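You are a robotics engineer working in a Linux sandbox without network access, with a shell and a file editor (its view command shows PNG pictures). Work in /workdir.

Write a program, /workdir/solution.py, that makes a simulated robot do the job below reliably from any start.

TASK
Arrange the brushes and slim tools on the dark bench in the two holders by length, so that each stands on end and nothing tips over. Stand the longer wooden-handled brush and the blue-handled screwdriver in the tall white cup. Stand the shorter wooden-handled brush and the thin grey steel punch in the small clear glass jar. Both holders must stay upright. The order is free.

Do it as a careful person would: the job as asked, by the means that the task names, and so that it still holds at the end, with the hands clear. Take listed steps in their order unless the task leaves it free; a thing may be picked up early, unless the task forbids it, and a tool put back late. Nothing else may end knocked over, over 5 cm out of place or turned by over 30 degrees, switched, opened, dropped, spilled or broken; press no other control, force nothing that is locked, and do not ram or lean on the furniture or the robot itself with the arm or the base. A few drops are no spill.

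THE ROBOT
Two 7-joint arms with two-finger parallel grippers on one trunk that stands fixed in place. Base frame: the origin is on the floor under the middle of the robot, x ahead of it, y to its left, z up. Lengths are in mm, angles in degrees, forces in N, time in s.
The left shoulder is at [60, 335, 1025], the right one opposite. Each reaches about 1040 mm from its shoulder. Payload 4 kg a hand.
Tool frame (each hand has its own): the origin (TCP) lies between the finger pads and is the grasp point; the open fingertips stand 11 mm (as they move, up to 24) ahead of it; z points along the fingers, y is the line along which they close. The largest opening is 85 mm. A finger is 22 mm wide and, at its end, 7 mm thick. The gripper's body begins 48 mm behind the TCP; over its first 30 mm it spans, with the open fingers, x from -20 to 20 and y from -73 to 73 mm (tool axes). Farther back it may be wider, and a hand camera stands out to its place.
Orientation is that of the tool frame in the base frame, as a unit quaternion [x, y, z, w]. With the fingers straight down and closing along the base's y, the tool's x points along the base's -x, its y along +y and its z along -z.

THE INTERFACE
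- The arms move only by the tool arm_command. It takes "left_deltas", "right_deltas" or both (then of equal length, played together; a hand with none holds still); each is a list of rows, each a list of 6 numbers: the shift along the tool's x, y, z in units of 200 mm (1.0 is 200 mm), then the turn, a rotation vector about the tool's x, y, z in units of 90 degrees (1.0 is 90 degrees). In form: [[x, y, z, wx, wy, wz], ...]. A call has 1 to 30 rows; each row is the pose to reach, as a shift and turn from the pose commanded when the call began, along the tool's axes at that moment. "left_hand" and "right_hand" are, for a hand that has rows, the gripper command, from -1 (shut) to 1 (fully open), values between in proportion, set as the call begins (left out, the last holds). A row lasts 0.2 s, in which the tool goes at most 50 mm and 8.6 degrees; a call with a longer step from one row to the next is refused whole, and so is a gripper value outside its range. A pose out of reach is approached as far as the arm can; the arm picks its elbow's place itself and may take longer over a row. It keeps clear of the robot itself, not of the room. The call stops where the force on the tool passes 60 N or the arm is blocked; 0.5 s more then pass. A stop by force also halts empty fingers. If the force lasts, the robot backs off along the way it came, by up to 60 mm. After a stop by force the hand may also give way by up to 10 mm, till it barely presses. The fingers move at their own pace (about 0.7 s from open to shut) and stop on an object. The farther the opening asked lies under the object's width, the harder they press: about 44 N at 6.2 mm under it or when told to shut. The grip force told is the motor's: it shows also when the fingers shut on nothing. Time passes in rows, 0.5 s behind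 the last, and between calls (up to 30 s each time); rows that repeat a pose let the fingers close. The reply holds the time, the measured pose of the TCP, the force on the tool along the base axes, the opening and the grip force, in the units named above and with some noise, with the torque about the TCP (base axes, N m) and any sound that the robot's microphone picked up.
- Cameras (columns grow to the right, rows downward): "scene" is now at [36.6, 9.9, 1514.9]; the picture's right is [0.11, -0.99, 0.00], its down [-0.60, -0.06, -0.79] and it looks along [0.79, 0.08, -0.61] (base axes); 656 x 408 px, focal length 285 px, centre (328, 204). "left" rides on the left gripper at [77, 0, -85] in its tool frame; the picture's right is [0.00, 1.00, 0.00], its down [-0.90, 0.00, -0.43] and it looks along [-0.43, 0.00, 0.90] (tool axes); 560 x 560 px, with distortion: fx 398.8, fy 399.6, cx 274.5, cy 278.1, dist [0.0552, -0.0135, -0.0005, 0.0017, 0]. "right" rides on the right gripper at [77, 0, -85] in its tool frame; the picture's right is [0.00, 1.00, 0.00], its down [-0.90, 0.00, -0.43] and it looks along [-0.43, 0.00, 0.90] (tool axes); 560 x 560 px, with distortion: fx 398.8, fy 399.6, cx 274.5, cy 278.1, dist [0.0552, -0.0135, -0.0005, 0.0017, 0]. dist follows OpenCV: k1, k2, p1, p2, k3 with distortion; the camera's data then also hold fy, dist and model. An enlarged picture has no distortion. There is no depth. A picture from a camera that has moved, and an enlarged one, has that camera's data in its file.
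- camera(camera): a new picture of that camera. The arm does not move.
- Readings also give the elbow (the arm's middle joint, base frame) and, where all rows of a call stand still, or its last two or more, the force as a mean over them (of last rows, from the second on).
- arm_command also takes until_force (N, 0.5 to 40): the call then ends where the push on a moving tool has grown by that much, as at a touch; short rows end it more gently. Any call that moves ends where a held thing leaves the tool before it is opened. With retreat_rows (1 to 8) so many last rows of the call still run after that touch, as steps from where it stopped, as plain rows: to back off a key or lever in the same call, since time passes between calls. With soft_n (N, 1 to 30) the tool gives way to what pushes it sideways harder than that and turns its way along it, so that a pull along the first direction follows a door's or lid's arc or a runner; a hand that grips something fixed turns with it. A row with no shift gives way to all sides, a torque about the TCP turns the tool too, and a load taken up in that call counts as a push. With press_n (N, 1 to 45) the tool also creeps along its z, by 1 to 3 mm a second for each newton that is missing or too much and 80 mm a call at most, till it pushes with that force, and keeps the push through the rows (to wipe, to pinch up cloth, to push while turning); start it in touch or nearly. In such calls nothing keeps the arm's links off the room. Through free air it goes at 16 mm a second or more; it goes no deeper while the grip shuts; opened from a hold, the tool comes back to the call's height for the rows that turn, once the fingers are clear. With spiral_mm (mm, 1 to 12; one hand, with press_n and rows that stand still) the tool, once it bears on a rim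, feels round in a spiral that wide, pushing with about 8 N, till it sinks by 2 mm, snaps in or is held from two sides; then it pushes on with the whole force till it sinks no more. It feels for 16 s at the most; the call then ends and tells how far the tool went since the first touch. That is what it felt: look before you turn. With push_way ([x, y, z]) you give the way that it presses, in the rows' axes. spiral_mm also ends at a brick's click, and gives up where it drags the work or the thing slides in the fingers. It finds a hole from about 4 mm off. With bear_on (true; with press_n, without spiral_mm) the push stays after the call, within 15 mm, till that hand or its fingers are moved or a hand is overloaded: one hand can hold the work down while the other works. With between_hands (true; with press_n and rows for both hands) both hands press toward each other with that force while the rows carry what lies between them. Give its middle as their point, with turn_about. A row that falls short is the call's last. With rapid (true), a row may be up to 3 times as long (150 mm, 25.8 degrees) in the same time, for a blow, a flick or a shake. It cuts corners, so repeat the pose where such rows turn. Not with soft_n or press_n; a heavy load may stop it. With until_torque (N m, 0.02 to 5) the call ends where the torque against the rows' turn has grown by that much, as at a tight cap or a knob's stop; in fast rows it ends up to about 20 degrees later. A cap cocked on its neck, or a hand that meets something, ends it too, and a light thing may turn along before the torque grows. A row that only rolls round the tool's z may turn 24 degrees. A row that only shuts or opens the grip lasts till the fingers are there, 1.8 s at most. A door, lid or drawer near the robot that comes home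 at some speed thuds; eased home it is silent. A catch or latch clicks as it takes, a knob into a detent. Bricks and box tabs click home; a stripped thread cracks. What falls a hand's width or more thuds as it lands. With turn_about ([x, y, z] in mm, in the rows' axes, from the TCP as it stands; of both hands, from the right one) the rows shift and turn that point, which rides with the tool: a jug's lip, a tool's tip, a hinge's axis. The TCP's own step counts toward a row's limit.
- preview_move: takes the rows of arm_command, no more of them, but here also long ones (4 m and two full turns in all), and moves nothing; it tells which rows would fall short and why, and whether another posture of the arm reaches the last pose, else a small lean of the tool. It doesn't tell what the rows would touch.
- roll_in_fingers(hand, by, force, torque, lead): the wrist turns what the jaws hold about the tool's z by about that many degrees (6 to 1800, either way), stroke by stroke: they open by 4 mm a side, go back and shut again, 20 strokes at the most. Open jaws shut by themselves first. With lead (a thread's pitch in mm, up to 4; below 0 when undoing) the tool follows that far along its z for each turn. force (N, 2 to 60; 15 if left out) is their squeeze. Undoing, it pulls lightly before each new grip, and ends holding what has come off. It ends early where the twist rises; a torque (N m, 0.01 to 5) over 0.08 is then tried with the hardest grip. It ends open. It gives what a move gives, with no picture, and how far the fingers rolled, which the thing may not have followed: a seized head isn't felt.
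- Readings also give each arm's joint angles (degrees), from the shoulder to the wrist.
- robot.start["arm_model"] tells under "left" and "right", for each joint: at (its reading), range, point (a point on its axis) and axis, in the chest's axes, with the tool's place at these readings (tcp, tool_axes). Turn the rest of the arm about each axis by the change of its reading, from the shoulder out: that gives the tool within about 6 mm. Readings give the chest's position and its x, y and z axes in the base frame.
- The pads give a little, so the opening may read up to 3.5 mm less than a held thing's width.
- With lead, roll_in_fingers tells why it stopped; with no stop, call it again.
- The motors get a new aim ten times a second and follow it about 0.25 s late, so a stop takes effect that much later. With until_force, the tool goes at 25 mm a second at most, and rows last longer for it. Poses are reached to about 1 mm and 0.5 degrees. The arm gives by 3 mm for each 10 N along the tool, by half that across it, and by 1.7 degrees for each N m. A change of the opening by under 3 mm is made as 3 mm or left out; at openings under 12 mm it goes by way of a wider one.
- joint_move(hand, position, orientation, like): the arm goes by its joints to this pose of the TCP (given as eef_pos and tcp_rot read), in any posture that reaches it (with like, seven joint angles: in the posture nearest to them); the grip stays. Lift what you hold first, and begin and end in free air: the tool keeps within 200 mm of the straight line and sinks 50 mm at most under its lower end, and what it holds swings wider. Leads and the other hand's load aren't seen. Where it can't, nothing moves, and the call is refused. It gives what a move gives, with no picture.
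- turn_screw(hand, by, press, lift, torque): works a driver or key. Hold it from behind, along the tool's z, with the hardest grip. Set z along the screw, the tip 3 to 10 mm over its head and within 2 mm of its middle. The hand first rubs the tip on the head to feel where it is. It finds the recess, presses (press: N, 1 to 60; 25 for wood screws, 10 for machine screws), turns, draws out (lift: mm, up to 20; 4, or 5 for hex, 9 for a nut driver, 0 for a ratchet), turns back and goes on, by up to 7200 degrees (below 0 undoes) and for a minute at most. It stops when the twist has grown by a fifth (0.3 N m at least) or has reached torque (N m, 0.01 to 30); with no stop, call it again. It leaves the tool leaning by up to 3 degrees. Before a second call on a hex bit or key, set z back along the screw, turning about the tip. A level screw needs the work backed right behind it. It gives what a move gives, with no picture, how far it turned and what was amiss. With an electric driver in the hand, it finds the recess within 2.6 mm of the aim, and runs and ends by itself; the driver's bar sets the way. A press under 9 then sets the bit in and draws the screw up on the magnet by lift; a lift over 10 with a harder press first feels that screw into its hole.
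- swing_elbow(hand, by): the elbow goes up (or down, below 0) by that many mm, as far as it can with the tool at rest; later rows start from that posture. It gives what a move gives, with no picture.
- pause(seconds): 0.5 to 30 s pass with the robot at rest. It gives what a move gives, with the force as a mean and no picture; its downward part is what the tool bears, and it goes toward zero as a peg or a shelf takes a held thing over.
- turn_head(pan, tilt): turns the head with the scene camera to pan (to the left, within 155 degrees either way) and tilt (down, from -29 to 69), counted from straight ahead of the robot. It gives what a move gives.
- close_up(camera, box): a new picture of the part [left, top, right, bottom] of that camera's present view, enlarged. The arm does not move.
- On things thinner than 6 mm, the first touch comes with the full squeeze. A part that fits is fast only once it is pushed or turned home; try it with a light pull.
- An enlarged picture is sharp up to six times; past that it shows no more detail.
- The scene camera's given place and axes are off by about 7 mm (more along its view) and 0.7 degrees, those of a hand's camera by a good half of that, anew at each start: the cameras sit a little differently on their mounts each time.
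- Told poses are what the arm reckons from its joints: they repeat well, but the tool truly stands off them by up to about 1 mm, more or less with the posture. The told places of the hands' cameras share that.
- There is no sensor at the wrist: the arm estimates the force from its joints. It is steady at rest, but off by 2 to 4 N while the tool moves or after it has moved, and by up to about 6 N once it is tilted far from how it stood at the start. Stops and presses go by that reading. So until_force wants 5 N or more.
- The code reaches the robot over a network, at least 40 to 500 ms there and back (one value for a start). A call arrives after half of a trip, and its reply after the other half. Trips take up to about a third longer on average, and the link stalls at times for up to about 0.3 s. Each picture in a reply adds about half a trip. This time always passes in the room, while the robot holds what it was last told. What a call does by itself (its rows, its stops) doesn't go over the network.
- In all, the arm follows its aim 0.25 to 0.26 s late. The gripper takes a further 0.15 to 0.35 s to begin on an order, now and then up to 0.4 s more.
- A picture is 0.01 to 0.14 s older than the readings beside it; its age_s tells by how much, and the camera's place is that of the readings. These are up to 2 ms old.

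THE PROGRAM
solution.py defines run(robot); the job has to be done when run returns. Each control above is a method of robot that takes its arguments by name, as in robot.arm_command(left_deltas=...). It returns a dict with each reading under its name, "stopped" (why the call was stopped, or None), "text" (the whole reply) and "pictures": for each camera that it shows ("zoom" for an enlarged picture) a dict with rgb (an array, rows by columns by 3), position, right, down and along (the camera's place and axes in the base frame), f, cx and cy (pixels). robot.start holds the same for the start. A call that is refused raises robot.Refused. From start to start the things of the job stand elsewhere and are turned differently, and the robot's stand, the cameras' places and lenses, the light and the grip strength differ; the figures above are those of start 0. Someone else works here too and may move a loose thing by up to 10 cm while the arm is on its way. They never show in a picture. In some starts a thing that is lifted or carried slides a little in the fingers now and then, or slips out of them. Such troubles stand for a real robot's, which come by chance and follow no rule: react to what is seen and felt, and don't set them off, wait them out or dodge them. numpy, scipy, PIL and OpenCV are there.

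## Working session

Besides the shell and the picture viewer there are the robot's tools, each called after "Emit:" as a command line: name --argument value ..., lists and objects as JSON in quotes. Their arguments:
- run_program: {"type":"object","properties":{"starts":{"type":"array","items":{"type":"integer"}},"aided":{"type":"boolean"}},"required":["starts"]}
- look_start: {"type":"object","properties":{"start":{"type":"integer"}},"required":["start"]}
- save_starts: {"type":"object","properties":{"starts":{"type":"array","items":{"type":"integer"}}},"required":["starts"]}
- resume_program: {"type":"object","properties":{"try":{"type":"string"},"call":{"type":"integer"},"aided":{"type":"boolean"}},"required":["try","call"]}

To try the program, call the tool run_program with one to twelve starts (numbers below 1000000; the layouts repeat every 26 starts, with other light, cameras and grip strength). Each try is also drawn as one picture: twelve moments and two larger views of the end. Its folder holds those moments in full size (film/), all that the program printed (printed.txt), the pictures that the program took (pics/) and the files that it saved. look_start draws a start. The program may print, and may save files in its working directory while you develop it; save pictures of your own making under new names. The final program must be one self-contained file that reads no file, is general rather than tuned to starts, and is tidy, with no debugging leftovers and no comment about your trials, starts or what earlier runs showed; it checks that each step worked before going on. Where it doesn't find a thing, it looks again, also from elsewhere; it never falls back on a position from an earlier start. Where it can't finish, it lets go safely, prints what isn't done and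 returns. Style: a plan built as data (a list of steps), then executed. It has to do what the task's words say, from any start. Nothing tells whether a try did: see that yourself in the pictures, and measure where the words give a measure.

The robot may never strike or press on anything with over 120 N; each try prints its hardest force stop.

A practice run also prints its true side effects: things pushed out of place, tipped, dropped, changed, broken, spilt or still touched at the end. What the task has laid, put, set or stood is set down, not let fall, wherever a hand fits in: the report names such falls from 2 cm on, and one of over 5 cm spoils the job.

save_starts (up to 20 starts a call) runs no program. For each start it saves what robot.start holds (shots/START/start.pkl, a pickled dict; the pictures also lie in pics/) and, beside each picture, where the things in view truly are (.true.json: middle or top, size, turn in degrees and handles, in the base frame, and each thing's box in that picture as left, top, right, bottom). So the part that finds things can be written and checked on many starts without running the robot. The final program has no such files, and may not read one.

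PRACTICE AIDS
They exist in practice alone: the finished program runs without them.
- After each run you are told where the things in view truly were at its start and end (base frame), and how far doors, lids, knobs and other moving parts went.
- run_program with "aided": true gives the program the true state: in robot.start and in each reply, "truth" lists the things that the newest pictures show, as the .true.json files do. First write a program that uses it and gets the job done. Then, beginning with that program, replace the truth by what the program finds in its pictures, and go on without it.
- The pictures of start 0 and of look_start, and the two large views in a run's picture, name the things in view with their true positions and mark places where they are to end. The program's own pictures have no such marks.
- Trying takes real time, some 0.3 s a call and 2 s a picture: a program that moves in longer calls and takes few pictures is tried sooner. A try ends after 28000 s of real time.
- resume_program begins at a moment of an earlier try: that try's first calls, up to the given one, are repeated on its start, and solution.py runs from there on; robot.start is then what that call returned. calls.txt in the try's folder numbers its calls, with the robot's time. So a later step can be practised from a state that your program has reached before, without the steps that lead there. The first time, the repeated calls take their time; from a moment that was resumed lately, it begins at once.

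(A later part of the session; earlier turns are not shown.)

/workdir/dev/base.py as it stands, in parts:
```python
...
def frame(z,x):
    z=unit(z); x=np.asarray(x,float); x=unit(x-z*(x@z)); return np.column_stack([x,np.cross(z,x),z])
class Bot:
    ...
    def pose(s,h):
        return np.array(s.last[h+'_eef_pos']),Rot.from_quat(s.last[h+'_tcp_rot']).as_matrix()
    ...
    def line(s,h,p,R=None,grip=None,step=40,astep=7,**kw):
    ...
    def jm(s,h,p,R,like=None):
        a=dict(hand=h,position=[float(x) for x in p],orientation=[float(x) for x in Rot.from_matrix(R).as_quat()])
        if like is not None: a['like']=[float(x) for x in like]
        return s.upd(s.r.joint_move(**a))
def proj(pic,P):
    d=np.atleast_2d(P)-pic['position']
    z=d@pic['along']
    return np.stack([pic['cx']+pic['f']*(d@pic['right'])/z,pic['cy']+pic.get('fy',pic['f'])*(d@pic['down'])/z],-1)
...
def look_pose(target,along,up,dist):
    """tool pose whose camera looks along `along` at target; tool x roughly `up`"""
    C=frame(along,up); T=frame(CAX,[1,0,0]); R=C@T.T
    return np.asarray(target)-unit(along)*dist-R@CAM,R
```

Emit:
run_program --starts '[4]' --aided true

```text
start 4: the program ran to its end; ended at 60 s after 42 calls; force stops 0; side effects: none; picture: runs/003_start4/film.png
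truly, at the start (base frame, mm): paste brush middle [521.0, 305.0, 872.0], turned 33.0 degrees; catch jar middle [585.0, 195.0, 905.0], turned 60.0 degrees; pin punch middle [808.0, 379.0, 865.0], turned -99.0 degrees; brass brush middle [673.0, -114.0, 875.0], turned 108.0 degrees; condensate cup middle [767.0, 194.0, 935.0], turned -54.0 degrees; screwdriver middle [552.0, 20.0, 872.0], turned 3.0 degrees
truly, at the end (base frame, mm): paste brush middle [521.0, 305.0, 872.0], turned 33.0 degrees; catch jar middle [585.0, 195.0, 905.0], turned 60.0 degrees; pin punch middle [808.0, 379.0, 865.0], turned -99.0 degrees; brass brush middle [673.0, -114.0, 875.0], turned 108.0 degrees; condensate cup middle [767.0, 194.0, 935.0], turned -54.0 degrees; screwdriver middle [552.0, 20.0, 872.0], turned 3.0 degrees
, 3)}}}
t: 8.0
left_eef_pos: [450.1, 335.1, 1199.7]
left_tcp_rot: [1.0, -0.002, -0.001, 0.001]
left_wrist_force: [1.5, 0.3, 0.3]
left_moment: [0.05, 0.24, 0.02]
left_width: 85.1
left_gripper_force: 0.0
left_joint angles: [-2.9, 11.7, -2.5, 65.0, 0.4, 103.4, 0.7]
left_elbow: [144.9, 340.2, 1437.0]
right_eef_pos: [373.9, -43.7, 1242.2]
right_tcp_rot: [0.001, 1.0, 0.0, 0.0]
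right_wrist_force: [-0.8, 0.7, -1.5]
right_moment: [0.05, -0.16, 0.0]
right_width: 85.1
right_gripper_force: 0.1
right_joint angles: [42.3, 19.1, 0.2, 46.5, -0.1, 114.3, 137.8]
right_elbow: [165.9, -241.0, 1422.0]
chest position: [0.1, 0.1, 1025.0]
chest axes: [[1.0, 0.0, 0.0], [0.0, 1.0, 0.0], [0.0, 0.0, 1.0]]
head pan, tilt: [17.7, 46.7]
t: 15.7
left_eef_pos: [450.2, 335.0, 1199.7]
left_tcp_rot: [1.0, -0.002, -0.001, 0.001]
left_wrist_force: [1.6, 0.9, 0.3]
left_moment: [-0.06, 0.24, 0.02]
left_width: 85.1
left_gripper_force: 0.0
left_joint angles: [-2.9, 11.7, -2.5, 65.0, 0.4, 103.4, 0.7]
left_elbow: [144.9, 340.2, 1437.0]
right_eef_pos: [450.2, -335.2, 1199.8]
right_tcp_rot: [1.0, 0.0, 0.0, -0.002]
right_wrist_force: [-0.4, -0.1, 0.0]
right_moment: [0.06, -0.18, 0.14]
right_width: 85.1
right_gripper_force: 0.0
right_joint angles: [1.1, 11.5, 3.0, 65.2, -0.8, 103.3, 1.7]
right_elbow: [144.0, -333.9, 1436.9]
chest position: [0.1, 0.1, 1025.0]
chest axes: [[1.0, 0.0, 0.0], [0.0, 1.0, 0.0], [0.0, 0.0, 1.0]]
head pan, tilt: [17.7, 46.7]
paste brush [ 488.27945501  307.12931963 1092.0962606 ] [488.7, 306.4, 1092.2] [-2.0, -1.3, -4.6, 104.9, -0.6, 50.7, 1.3]
paste brush (560, 560, 3)
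catch jar [ 493.54481477  219.38804939 1106.39191677] [494.1, 218.9, 1106.0] [3.5, -7.5, -8.5, 117.4, -6.2, 27.9, 7.0]
catch jar (560, 560, 3)
pin punch [ 775.26682737  377.07451926 1085.0962606 ] [775.5, 376.4, 1088.0] [2.2, 40.0, 15.0, 46.7, -11.6, 68.8, 5.8]
pin punch (560, 560, 3)
brass brush [ 642.1536669 -125.1207824 1095.0962606] [643.2, -123.9, 1095.1] [16.0, 24.1, -5.0, 72.6, 2.3, 57.3, -1.1]
brass brush (560, 560, 3)
condensate cup [ 674.17688968  212.51210545 1136.39191677] [674.4, 211.9, 1136.9] [20.3, 15.1, 13.3, 87.2, -9.3, 36.1, 8.1]
condensate cup (560, 560, 3)
screwdriver [ 524.38518514   37.68021683 1092.0962606 ] [524.7, 38.3, 1092.5] [34.6, 14.7, 3.6, 86.4, -1.8, 53.6, 2.3]
screwdriver (560, 560, 3)
paste brush (408, 656, 3) 1598.5
catch jar (408, 656, 3) 1598.5
pin punch (408, 656, 3) 1598.5
brass brush (408, 656, 3) 1598.5
condensate cup (408, 656, 3) 1598.5
screwdriver (408, 656, 3) 1598.5
```

```bash
cd /workdir; ls runs/003_start4; python3 -c "
import pickle,numpy as np
from PIL import Image
o=pickle.load(open('runs/003_start4/out.pkl','rb'))
a=[p['rgb'] for n,p in o.items() if not n.startswith('s_')]
Image.fromarray(np.vstack([np.hstack(a[:3]),np.hstack(a[3:])])).save('v/a.png')
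a=[p['rgb'] for n,p in o.items() if n.startswith('s_')]
Image.fromarray(np.vstack([np.hstack(a[:3]),np.hstack(a[3:])])).save('v/b.png')
"
```

```text
calls.txt
film
film.png
out.pkl
pics
printed.txt
solution.py
```

View /workdir/v/a.png

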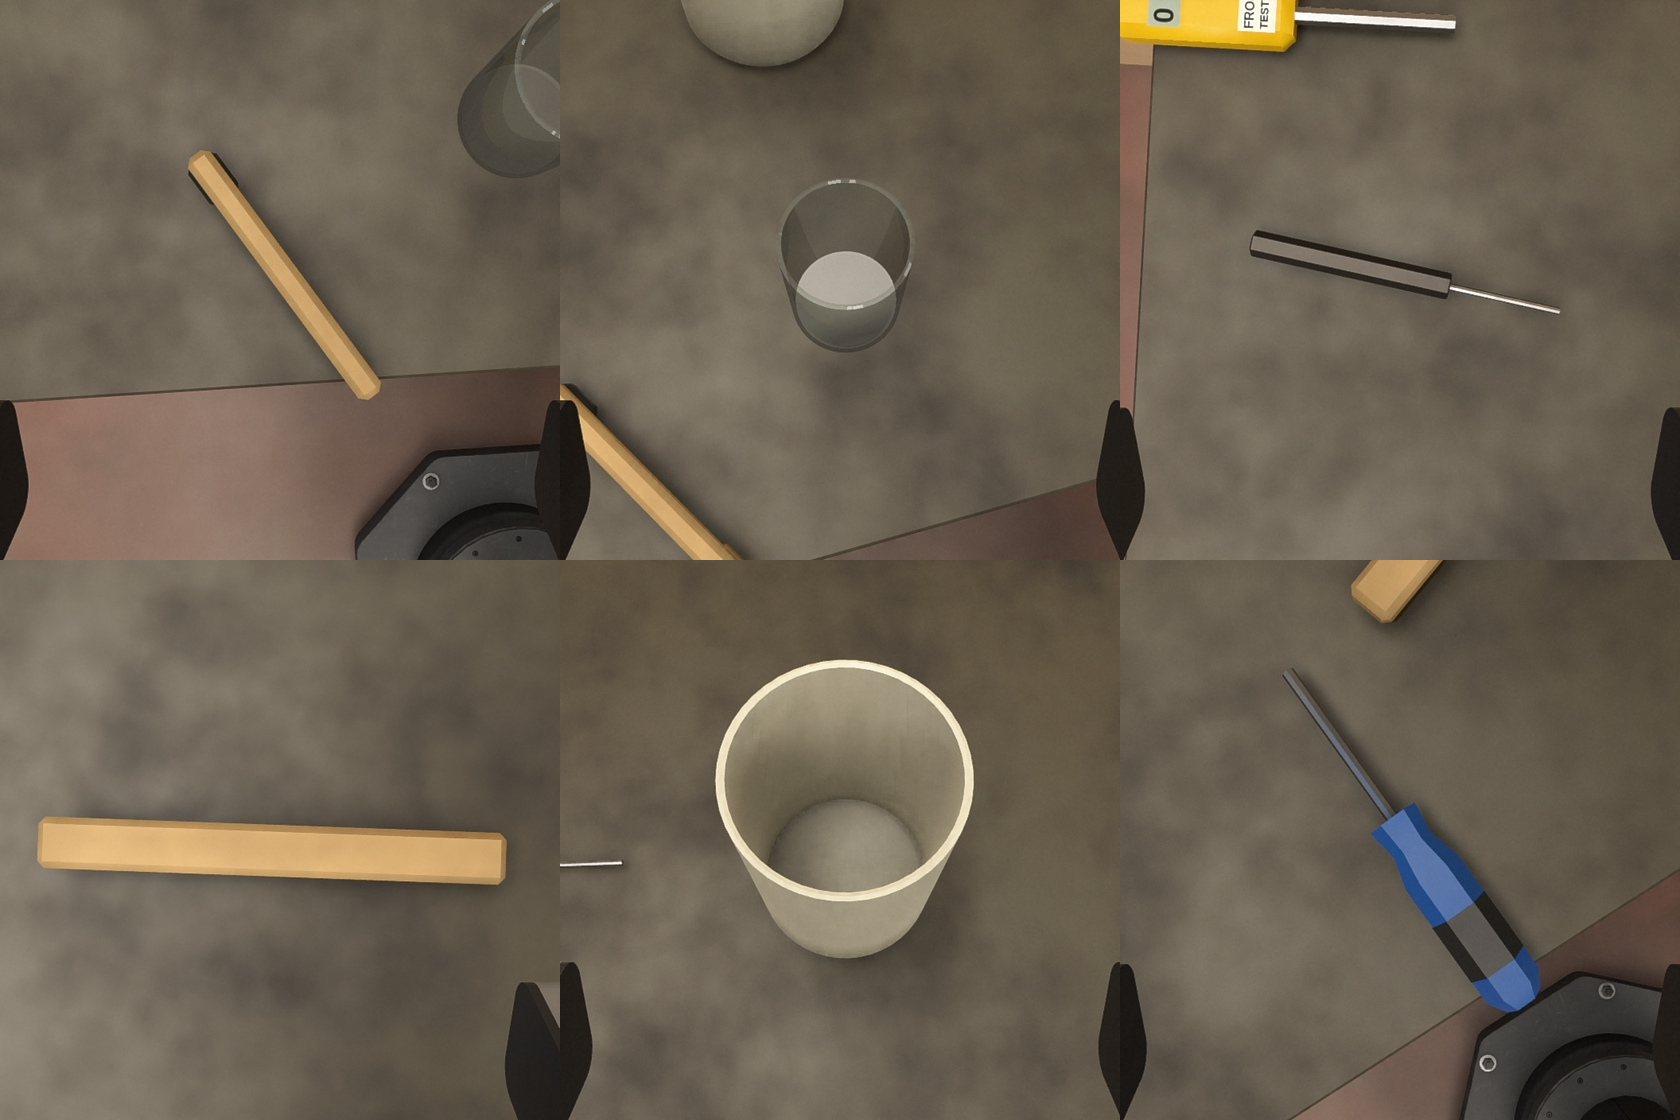

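View /workdir/v/b.png

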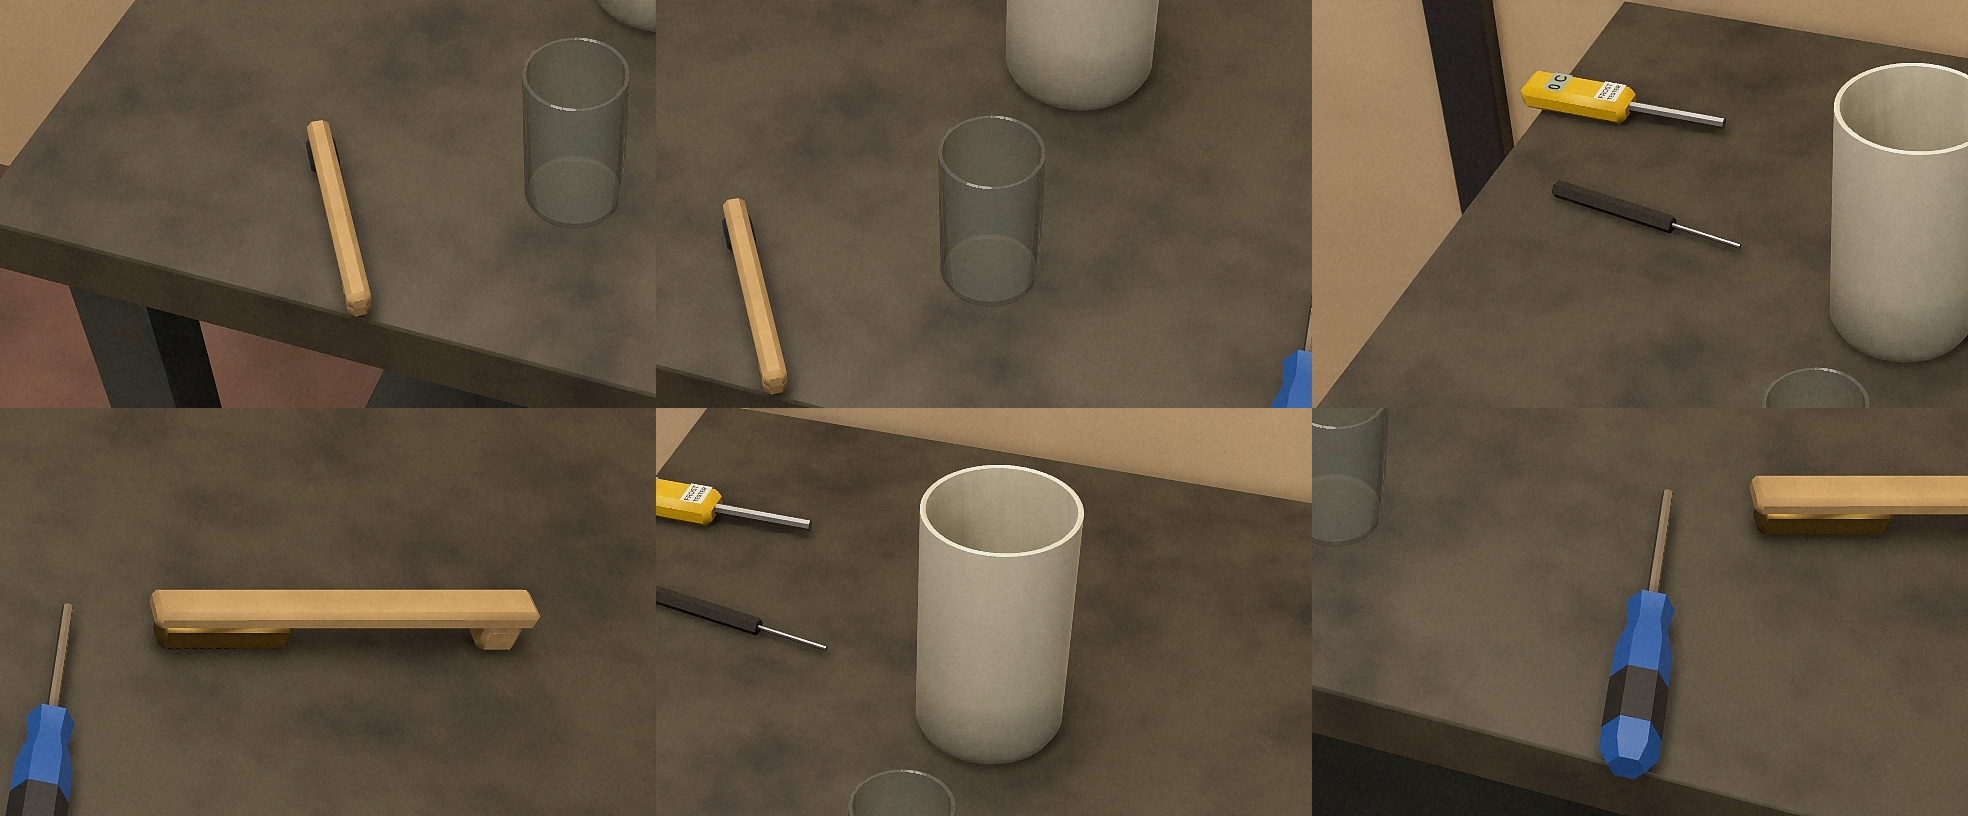

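```bash
cd /workdir
cat dev/base.py > solution.py; cat >> solution.py <<'EOF'
def run(robot):
    b=Bot(robot); T={t['name']:t for t in robot.start['truth']}
    out={}
    def zoom(h,key,c,s):
        pic=robot.camera(camera=h)['pictures'][h]; u=proj(pic,c)[0]
        r=robot.close_up(camera=h,box=[int(max(0,u[0]-s)),int(max(0,u[1]-s)),int(min(560,u[0]+s)),int(min(560,u[1]+s))])
        out[key]=dict(r['pictures']['zoom'],left=b.pose('left'),rightp=b.pose('right'),lw=b.last['left_width'],wide=pic)
    Rd=frame([0,0,-1],[1,0,0])
    b.jm('left',[450,335,1200],Rd,[0,20,0,70,0,90,0])
    b.jm('right',[450,-335,1200],Rd,[0,20,0,70,0,90,0])
    P=np.array([750,300,1250.]); R1=frame([1,0,0],[0,0,1])
    b.line('left',P,R1)
    c=P-[130,0,0]
    p,R=look_pose(c,[0,1,0],[0,0,1],560)
    b.line('right',p,R); b.line('right',p,R)
    zoom('right','side85',c,140)
    b.line('left',P,R1,grip=-0.6);b.line('left',P,R1)
    zoom('right','side17',c,140)
    R2=frame([1,0,0],[0,-1,0])
    b.line('left',P,R2); b.line('left',P,R2)
    zoom('right','top17',c,140)
    b.line('left',P,R2,grip=0);b.line('left',P,R2)
    zoom('right','top42',c,140)
    b.line('left',P,R2,grip=1);b.line('left',P,R2)
    zoom('right','top85',c,140)
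    b.line('right',[450,-335,1200],Rd)
    b.line('left',[450,335,1200],Rd)
    for n,h in (('paste brush','left'),('brass brush','right'),('pin punch','left'),('screwdriver','right')):
        t=T[n]; c=np.array(t['centre']); a=np.radians(t['yaw']); nrm=np.array([-np.sin(a),np.cos(a),0])
        sh=np.array([60,335 if h=='left' else -335,c[2]])
        if n=='paste brush': nrm=-nrm
        elif nrm@(c-sh)<0: nrm=-nrm
        el=np.radians(14); al=nrm*np.cos(el)+[0,0,-np.sin(el)]
        p,R=look_pose(c,al,[0,0,1],260)
        p=p+[0,0,30]
        if n=='paste brush': p,R=look_pose(c,al,[0,0,1],240); p=p+[0,0,50]
        p0,_=b.pose(h)
        b.line(h,[p[0],p[1],1200],R); r=b.line(h,p,R); print(n,p,r['text'][-600:])
        zoom(h,n,c,t['size'][0]*0.95)
        b.line(h,[p[0],p[1],1200]); b.line(h,[450,sh[1],1200],Rd)
    pickle.dump(out,open('out.pkl','wb'))
EOF
```

```text
(no output)
```

Emit:
run_program --starts '[4]' --aided true

```text
start 4: the program ran to its end; ended at 99 s after 49 calls; force stops 0; side effects: none; picture: runs/004_start4/film.png
truly, at the start (base frame, mm): paste brush middle [521.0, 305.0, 872.0], turned 33.0 degrees; catch jar middle [585.0, 195.0, 905.0], turned 60.0 degrees; pin punch middle [808.0, 379.0, 865.0], turned -99.0 degrees; brass brush middle [673.0, -114.0, 875.0], turned 108.0 degrees; condensate cup middle [767.0, 194.0, 935.0], turned -54.0 degrees; screwdriver middle [552.0, 20.0, 872.0], turned 3.0 degrees
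truly, at the end (base frame, mm): paste brush middle [521.0, 305.0, 872.0], turned 33.0 degrees; catch jar middle [585.0, 195.0, 905.0], turned 60.0 degrees; pin punch middle [808.0, 379.0, 865.0], turned -99.0 degrees; brass brush middle [673.0, -114.0, 875.0], turned 108.0 degrees; condensate cup middle [767.0, 194.0, 935.0], turned -54.0 degrees; screwdriver middle [552.0, 20.0, 872.0], turned 3.0 degrees
8, 51.9, 97.4]
left_elbow: [-31.0, 698.9, 844.0]
right_eef_pos: [450.6, -335.2, 1200.7]
right_tcp_rot: [1.0, 0.003, 0.001, 0.0]
right_wrist_force: [-0.4, 0.9, -0.7]
right_moment: [-0.29, -0.17, -0.08]
right_width: 85.1
right_gripper_force: 0.1
right_joint angles: [-2.7, 11.6, -2.4, 65.0, 0.5, 103.3, 0.8]
right_elbow: [144.0, -339.2, 1437.0]
left joints allow a turn about the tool's z of: [90.0, -350.0]
chest position: [0.1, 0.1, 1025.0]
chest axes: [[1.0, 0.0, 0.0], [0.0, 1.0, 0.0], [0.0, 0.0, 1.0]]
head pan, tilt: [17.7, 46.7]
brass brush [ 526.94594645 -161.45583871  909.49581225] ght_tcp_rot: [0.688, 0.089, 0.712, -0.112]
right_wrist_force: [-0.5, 0.9, -3.5]
right_moment: [0.09, -0.6, -0.14]
right_width: 85.1
right_gripper_force: 0.0
right_joint angles: [10.6, -0.2, -10.7, 145.3, -5.9, -57.5, 1.8]
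right_elbow: [58.1, -336.2, 1446.1]
right hand out of reach, approached as far as the arm can: row 1 (row 1: joint 4 at its end (1 is at the shoulder); short by 36.0 mm and 1.0 degrees)
right joints allow a turn about the tool's z of: [170.0, -170.0]
chest position: [0.1, 0.1, 1025.0]
chest axes: [[1.0, 0.0, 0.0], [0.0, 1.0, 0.0], [0.0, 0.0, 1.0]]
head pan, tilt: [17.7, 46.7]
pin punch [656.32038547 403.02369086 899.49581225] t_joint angles: [118.9, -83.1, 134.1, 126.8, 48.1, -73.5, 46.3]
left_elbow: [276.0, 687.1, 1080.0]
right_eef_pos: [450.1, -335.4, 1200.3]
right_tcp_rot: [1.0, 0.0, 0.001, -0.003]
right_wrist_force: [-0.8, 1.4, -0.9]
right_moment: [-0.16, -0.22, 0.06]
right_width: 85.1
right_gripper_force: 0.1
right_joint angles: [-2.5, 11.6, -1.8, 65.1, 0.1, 103.3, 0.7]
right_elbow: [144.0, -339.0, 1436.8]
left joints allow a turn about the tool's z of: [160.0, -260.0]
chest position: [-0.2, -0.3, 1025.0]
chest axes: [[1.0, 0.0, 0.0004], [0.0, 1.0, 0.0005], [-0.0004, -0.0005, 1.0]]
head pan, tilt: [17.7, 46.7]
screwdriver [ 560.03724955 -133.35985722  906.49581225] -0.533, 0.561]
right_wrist_force: [-3.1, -3.2, -5.5]
right_moment: [0.8, -0.12, -0.47]
right_width: 85.1
right_gripper_force: 0.0
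right_joint angles: [-18.0, 68.0, -10.8, 86.3, -75.6, 99.0, 152.1]
right_elbow: [429.0, -456.1, 1182.9]
right joints allow a turn about the tool's z of: [330.0, -20.0]
the right forearm leant on something, up to 36 N
chest position: [-0.1, 0.2, 1025.0]
chest axes: [[1.0, 0.0, 0.0003], [0.0, 1.0, -0.0001], [-0.0003, 0.0001, 1.0]]
head pan, tilt: [17.7, 46.7]
stops so far: 1
stopped in row 8 (right hand): the arm was blocked; the commanded pose is now the measured one
```

```bash
cd /workdir; python3 - <<'EOF'
import pickle,numpy as np,cv2
from PIL import Image
import sys; sys.path.insert(0,'dev')
from base import *
o=pickle.load(open('runs/004_start4/out.pkl','rb'))
def ortho(pic,org,ax,ay,xr,yr,s):
    X,Y=np.meshgrid(np.arange(xr[0],xr[1],1/s),np.arange(yr[1],yr[0],-1/s))
    P=org+X[...,None]*ax+Y[...,None]*ay
    u=proj(pic,P.reshape(-1,3)).reshape(*X.shape,2).astype(np.float32)
    im=cv2.remap(pic['rgb'],u[...,0]-.5,u[...,1]-.5,cv2.INTER_CUBIC)
    im=(255*(im/255.)**0.6).astype(np.uint8).copy()
    for x in range(int(np.ceil(xr[0]/20))*20,xr[1],20):
        c=int((x-xr[0])*s); ov=im.copy(); cv2.line(ov,(c,0),(c,im.shape[0]),(0,255,0),1); im=cv2.addWeighted(ov,.35,im,.65,0); cv2.putText(im,str(x),(c+1,10),0,0.35,(255,0,0))
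    for y in range(int(np.ceil(yr[0]/20))*20,yr[1],20):
        c=int((yr[1]-y)*s); ov=im.copy(); cv2.line(ov,(0,c),(im.shape[1],c),(0,255,0),1); im=cv2.addWeighted(ov,.35,im,.65,0); cv2.putText(im,str(y),(0,c-1),0,0.35,(255,0,0))
    return im
a=[]
for k in ['side17','top17','top42','top85']:
    p,R=o[k]['left']
    a.append(ortho(o[k],p,R[:,2],R[:,0] if k[0]=='s' else R[:,1],(-280,40),(-60,120) if k[0]=='s' else (-90,90),3)); print(k,o[k]['lw'],R.T@(o[k]['position']-p))
Image.fromarray(np.vstack([np.hstack(a[:2]),np.hstack(a[2:])])).save('v/a.png')
Image.fromarray(np.hstack([o[k]['rgb'][100:460] for k in ['paste brush','brass brush','pin punch']])).save('v/b.png')
EOF
```

```text
side17 16.3 [-1.00000000e-01  5.59628249e+02 -1.27135847e+02]
top17 16.3 [ 558.32073552   -1.1        -129.06775853]
top42 42.4 [ 5.59718324e+02 -5.00000000e-01 -1.28462163e+02]
top85 85.1 [ 558.7    0.  -130.5]
```

View /workdir/v/a.png

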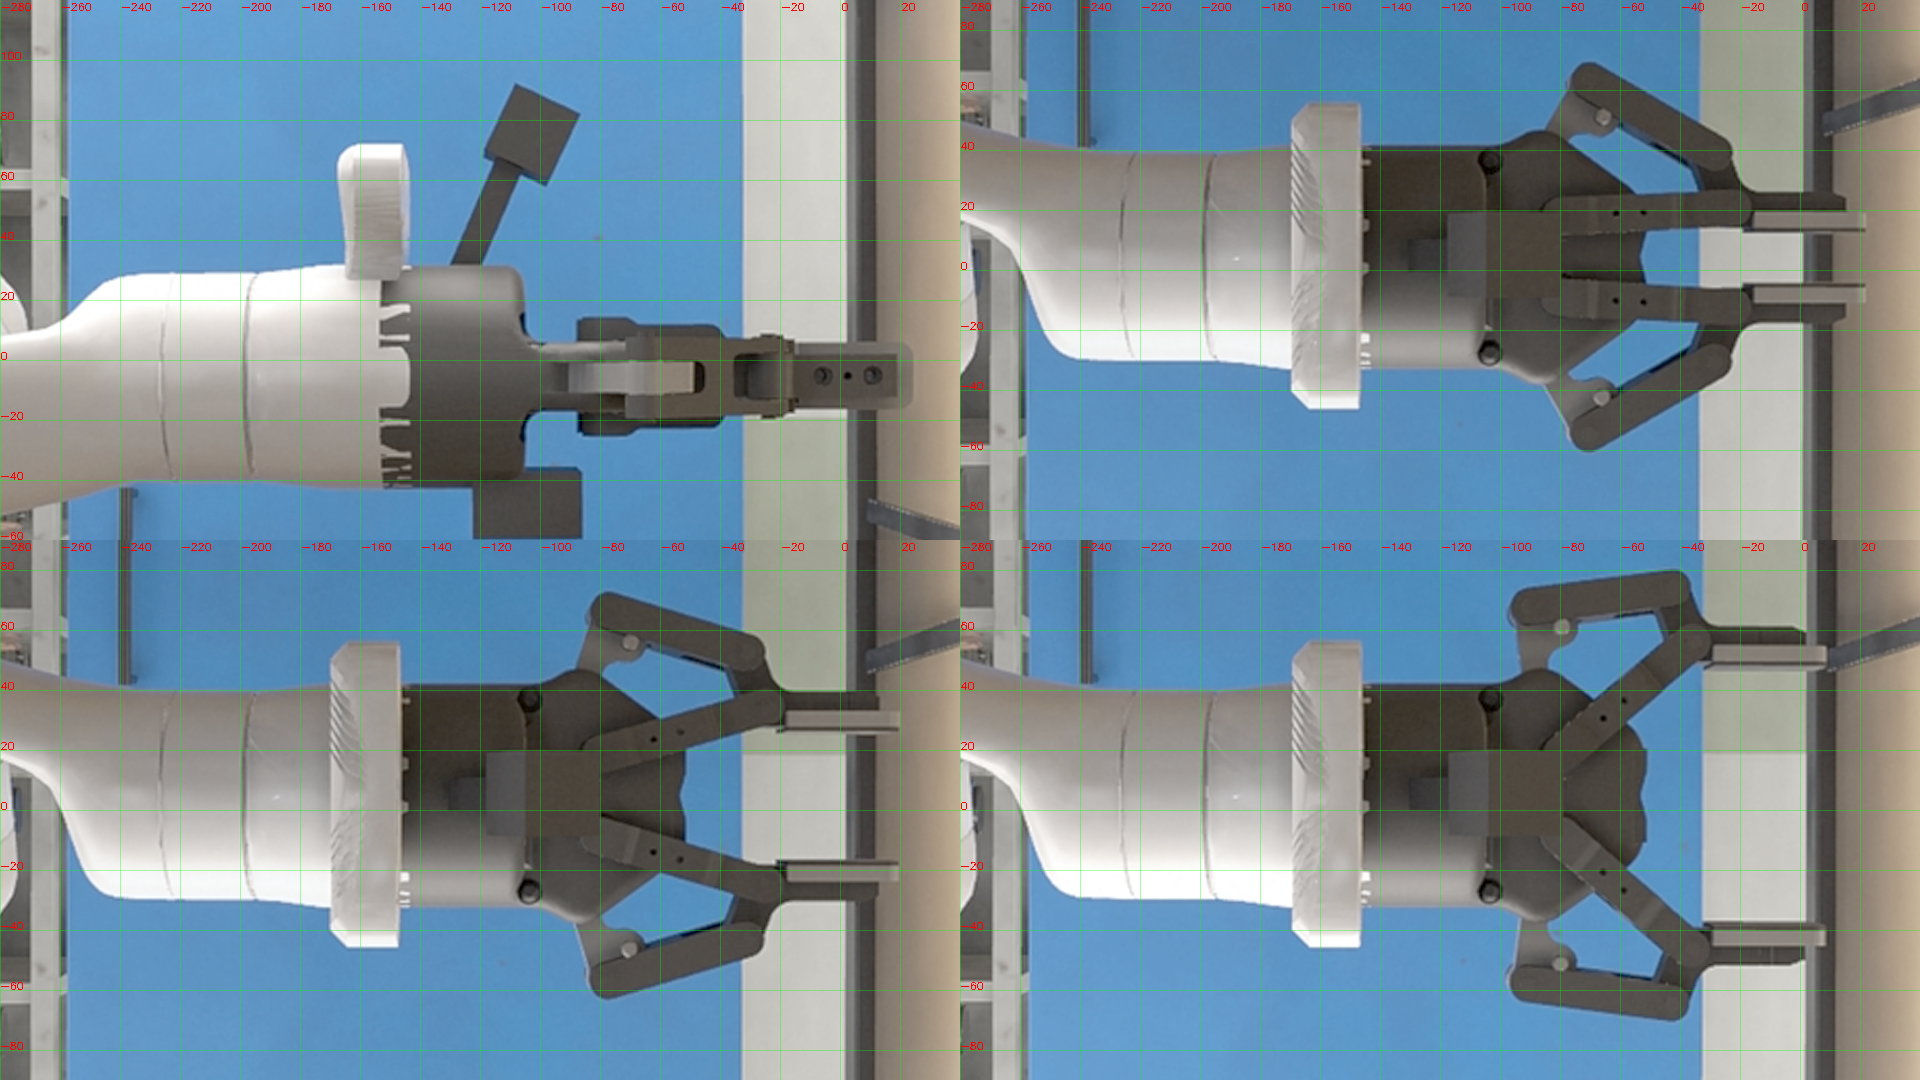

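View /workdir/v/b.png

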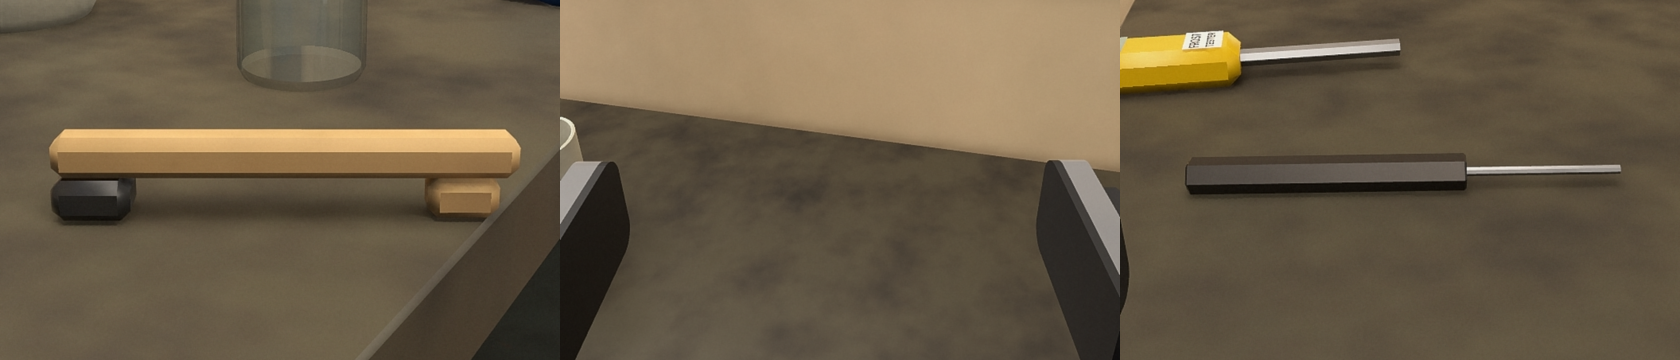

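```bash
cd /workdir
python3 - <<'EOF'
import pickle,numpy as np,cv2,json
from PIL import Image
import sys; sys.path.insert(0,'dev')
from base import *
o=pickle.load(open('runs/003_start4/out.pkl','rb')); o2=pickle.load(open('runs/004_start4/out.pkl','rb'))
T={t['name']:t for t in json.load(open('shots/4/pics/000_scene.true.json'))['things']}
def ortho(pic,org,ax,ay,xr,yr,s):
    X,Y=np.meshgrid(np.arange(xr[0],xr[1],1/s),np.arange(yr[1],yr[0],-1/s))
    P=org+X[...,None]*ax+Y[...,None]*ay
    u=proj(pic,P.reshape(-1,3)).reshape(*X.shape,2).astype(np.float32)
    im=cv2.remap(pic['rgb'],u[...,0]-.5,u[...,1]-.5,cv2.INTER_CUBIC)
    im=(255*(im/255.)**0.7).astype(np.uint8).copy()
    for x in range(int(np.ceil(xr[0]/10))*10,xr[1],10):
        c=int((x-xr[0])*s); ov=im.copy(); cv2.line(ov,(c,0),(c,im.shape[0]),(0,255,0),1); im=cv2.addWeighted(ov,.25,im,.75,0); cv2.putText(im,str(x),(c+1,10),0,0.35,(255,0,0))
    for y in range(int(np.ceil(yr[0]/10))*10,yr[1],10):
        c=int((yr[1]-y)*s); ov=im.copy(); cv2.line(ov,(0,c),(im.shape[1],c),(0,255,0),1); im=cv2.addWeighted(ov,.25,im,.75,0); cv2.putText(im,str(y),(0,c-1),0,0.35,(255,0,0))
    return im
a=[]
for n,pic,side,dz in [('paste brush',o['paste brush'],0,6),('paste brush',o2['paste brush'],1,0),('brass brush',o['brass brush'],0,8),('brass brush',o['s_brass brush'],1,0),('pin punch',o['pin punch'],0,0),('screwdriver',o['screwdriver'],0,0)]:
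    t=T[n]; c=np.array(t['centre'])+[0,0,dz]; y=np.radians(t['yaw']); ax=np.array([np.cos(y),np.sin(y),0]); ay=np.array([-ax[1],ax[0],0])
    if side: c=c+ay*np.sign((pic['position']-c)@ay)*t['size'][1]/2*0.8
    a.append(ortho(pic,c,ax,np.array([0,0,1.]) if side else ay,(-112,112),(-22,22) if not (side and n[0]=='b') else (-30,40),7))
Image.fromarray(np.vstack(a)).save('v/a.png')
EOF
```

```text
(no output)
```

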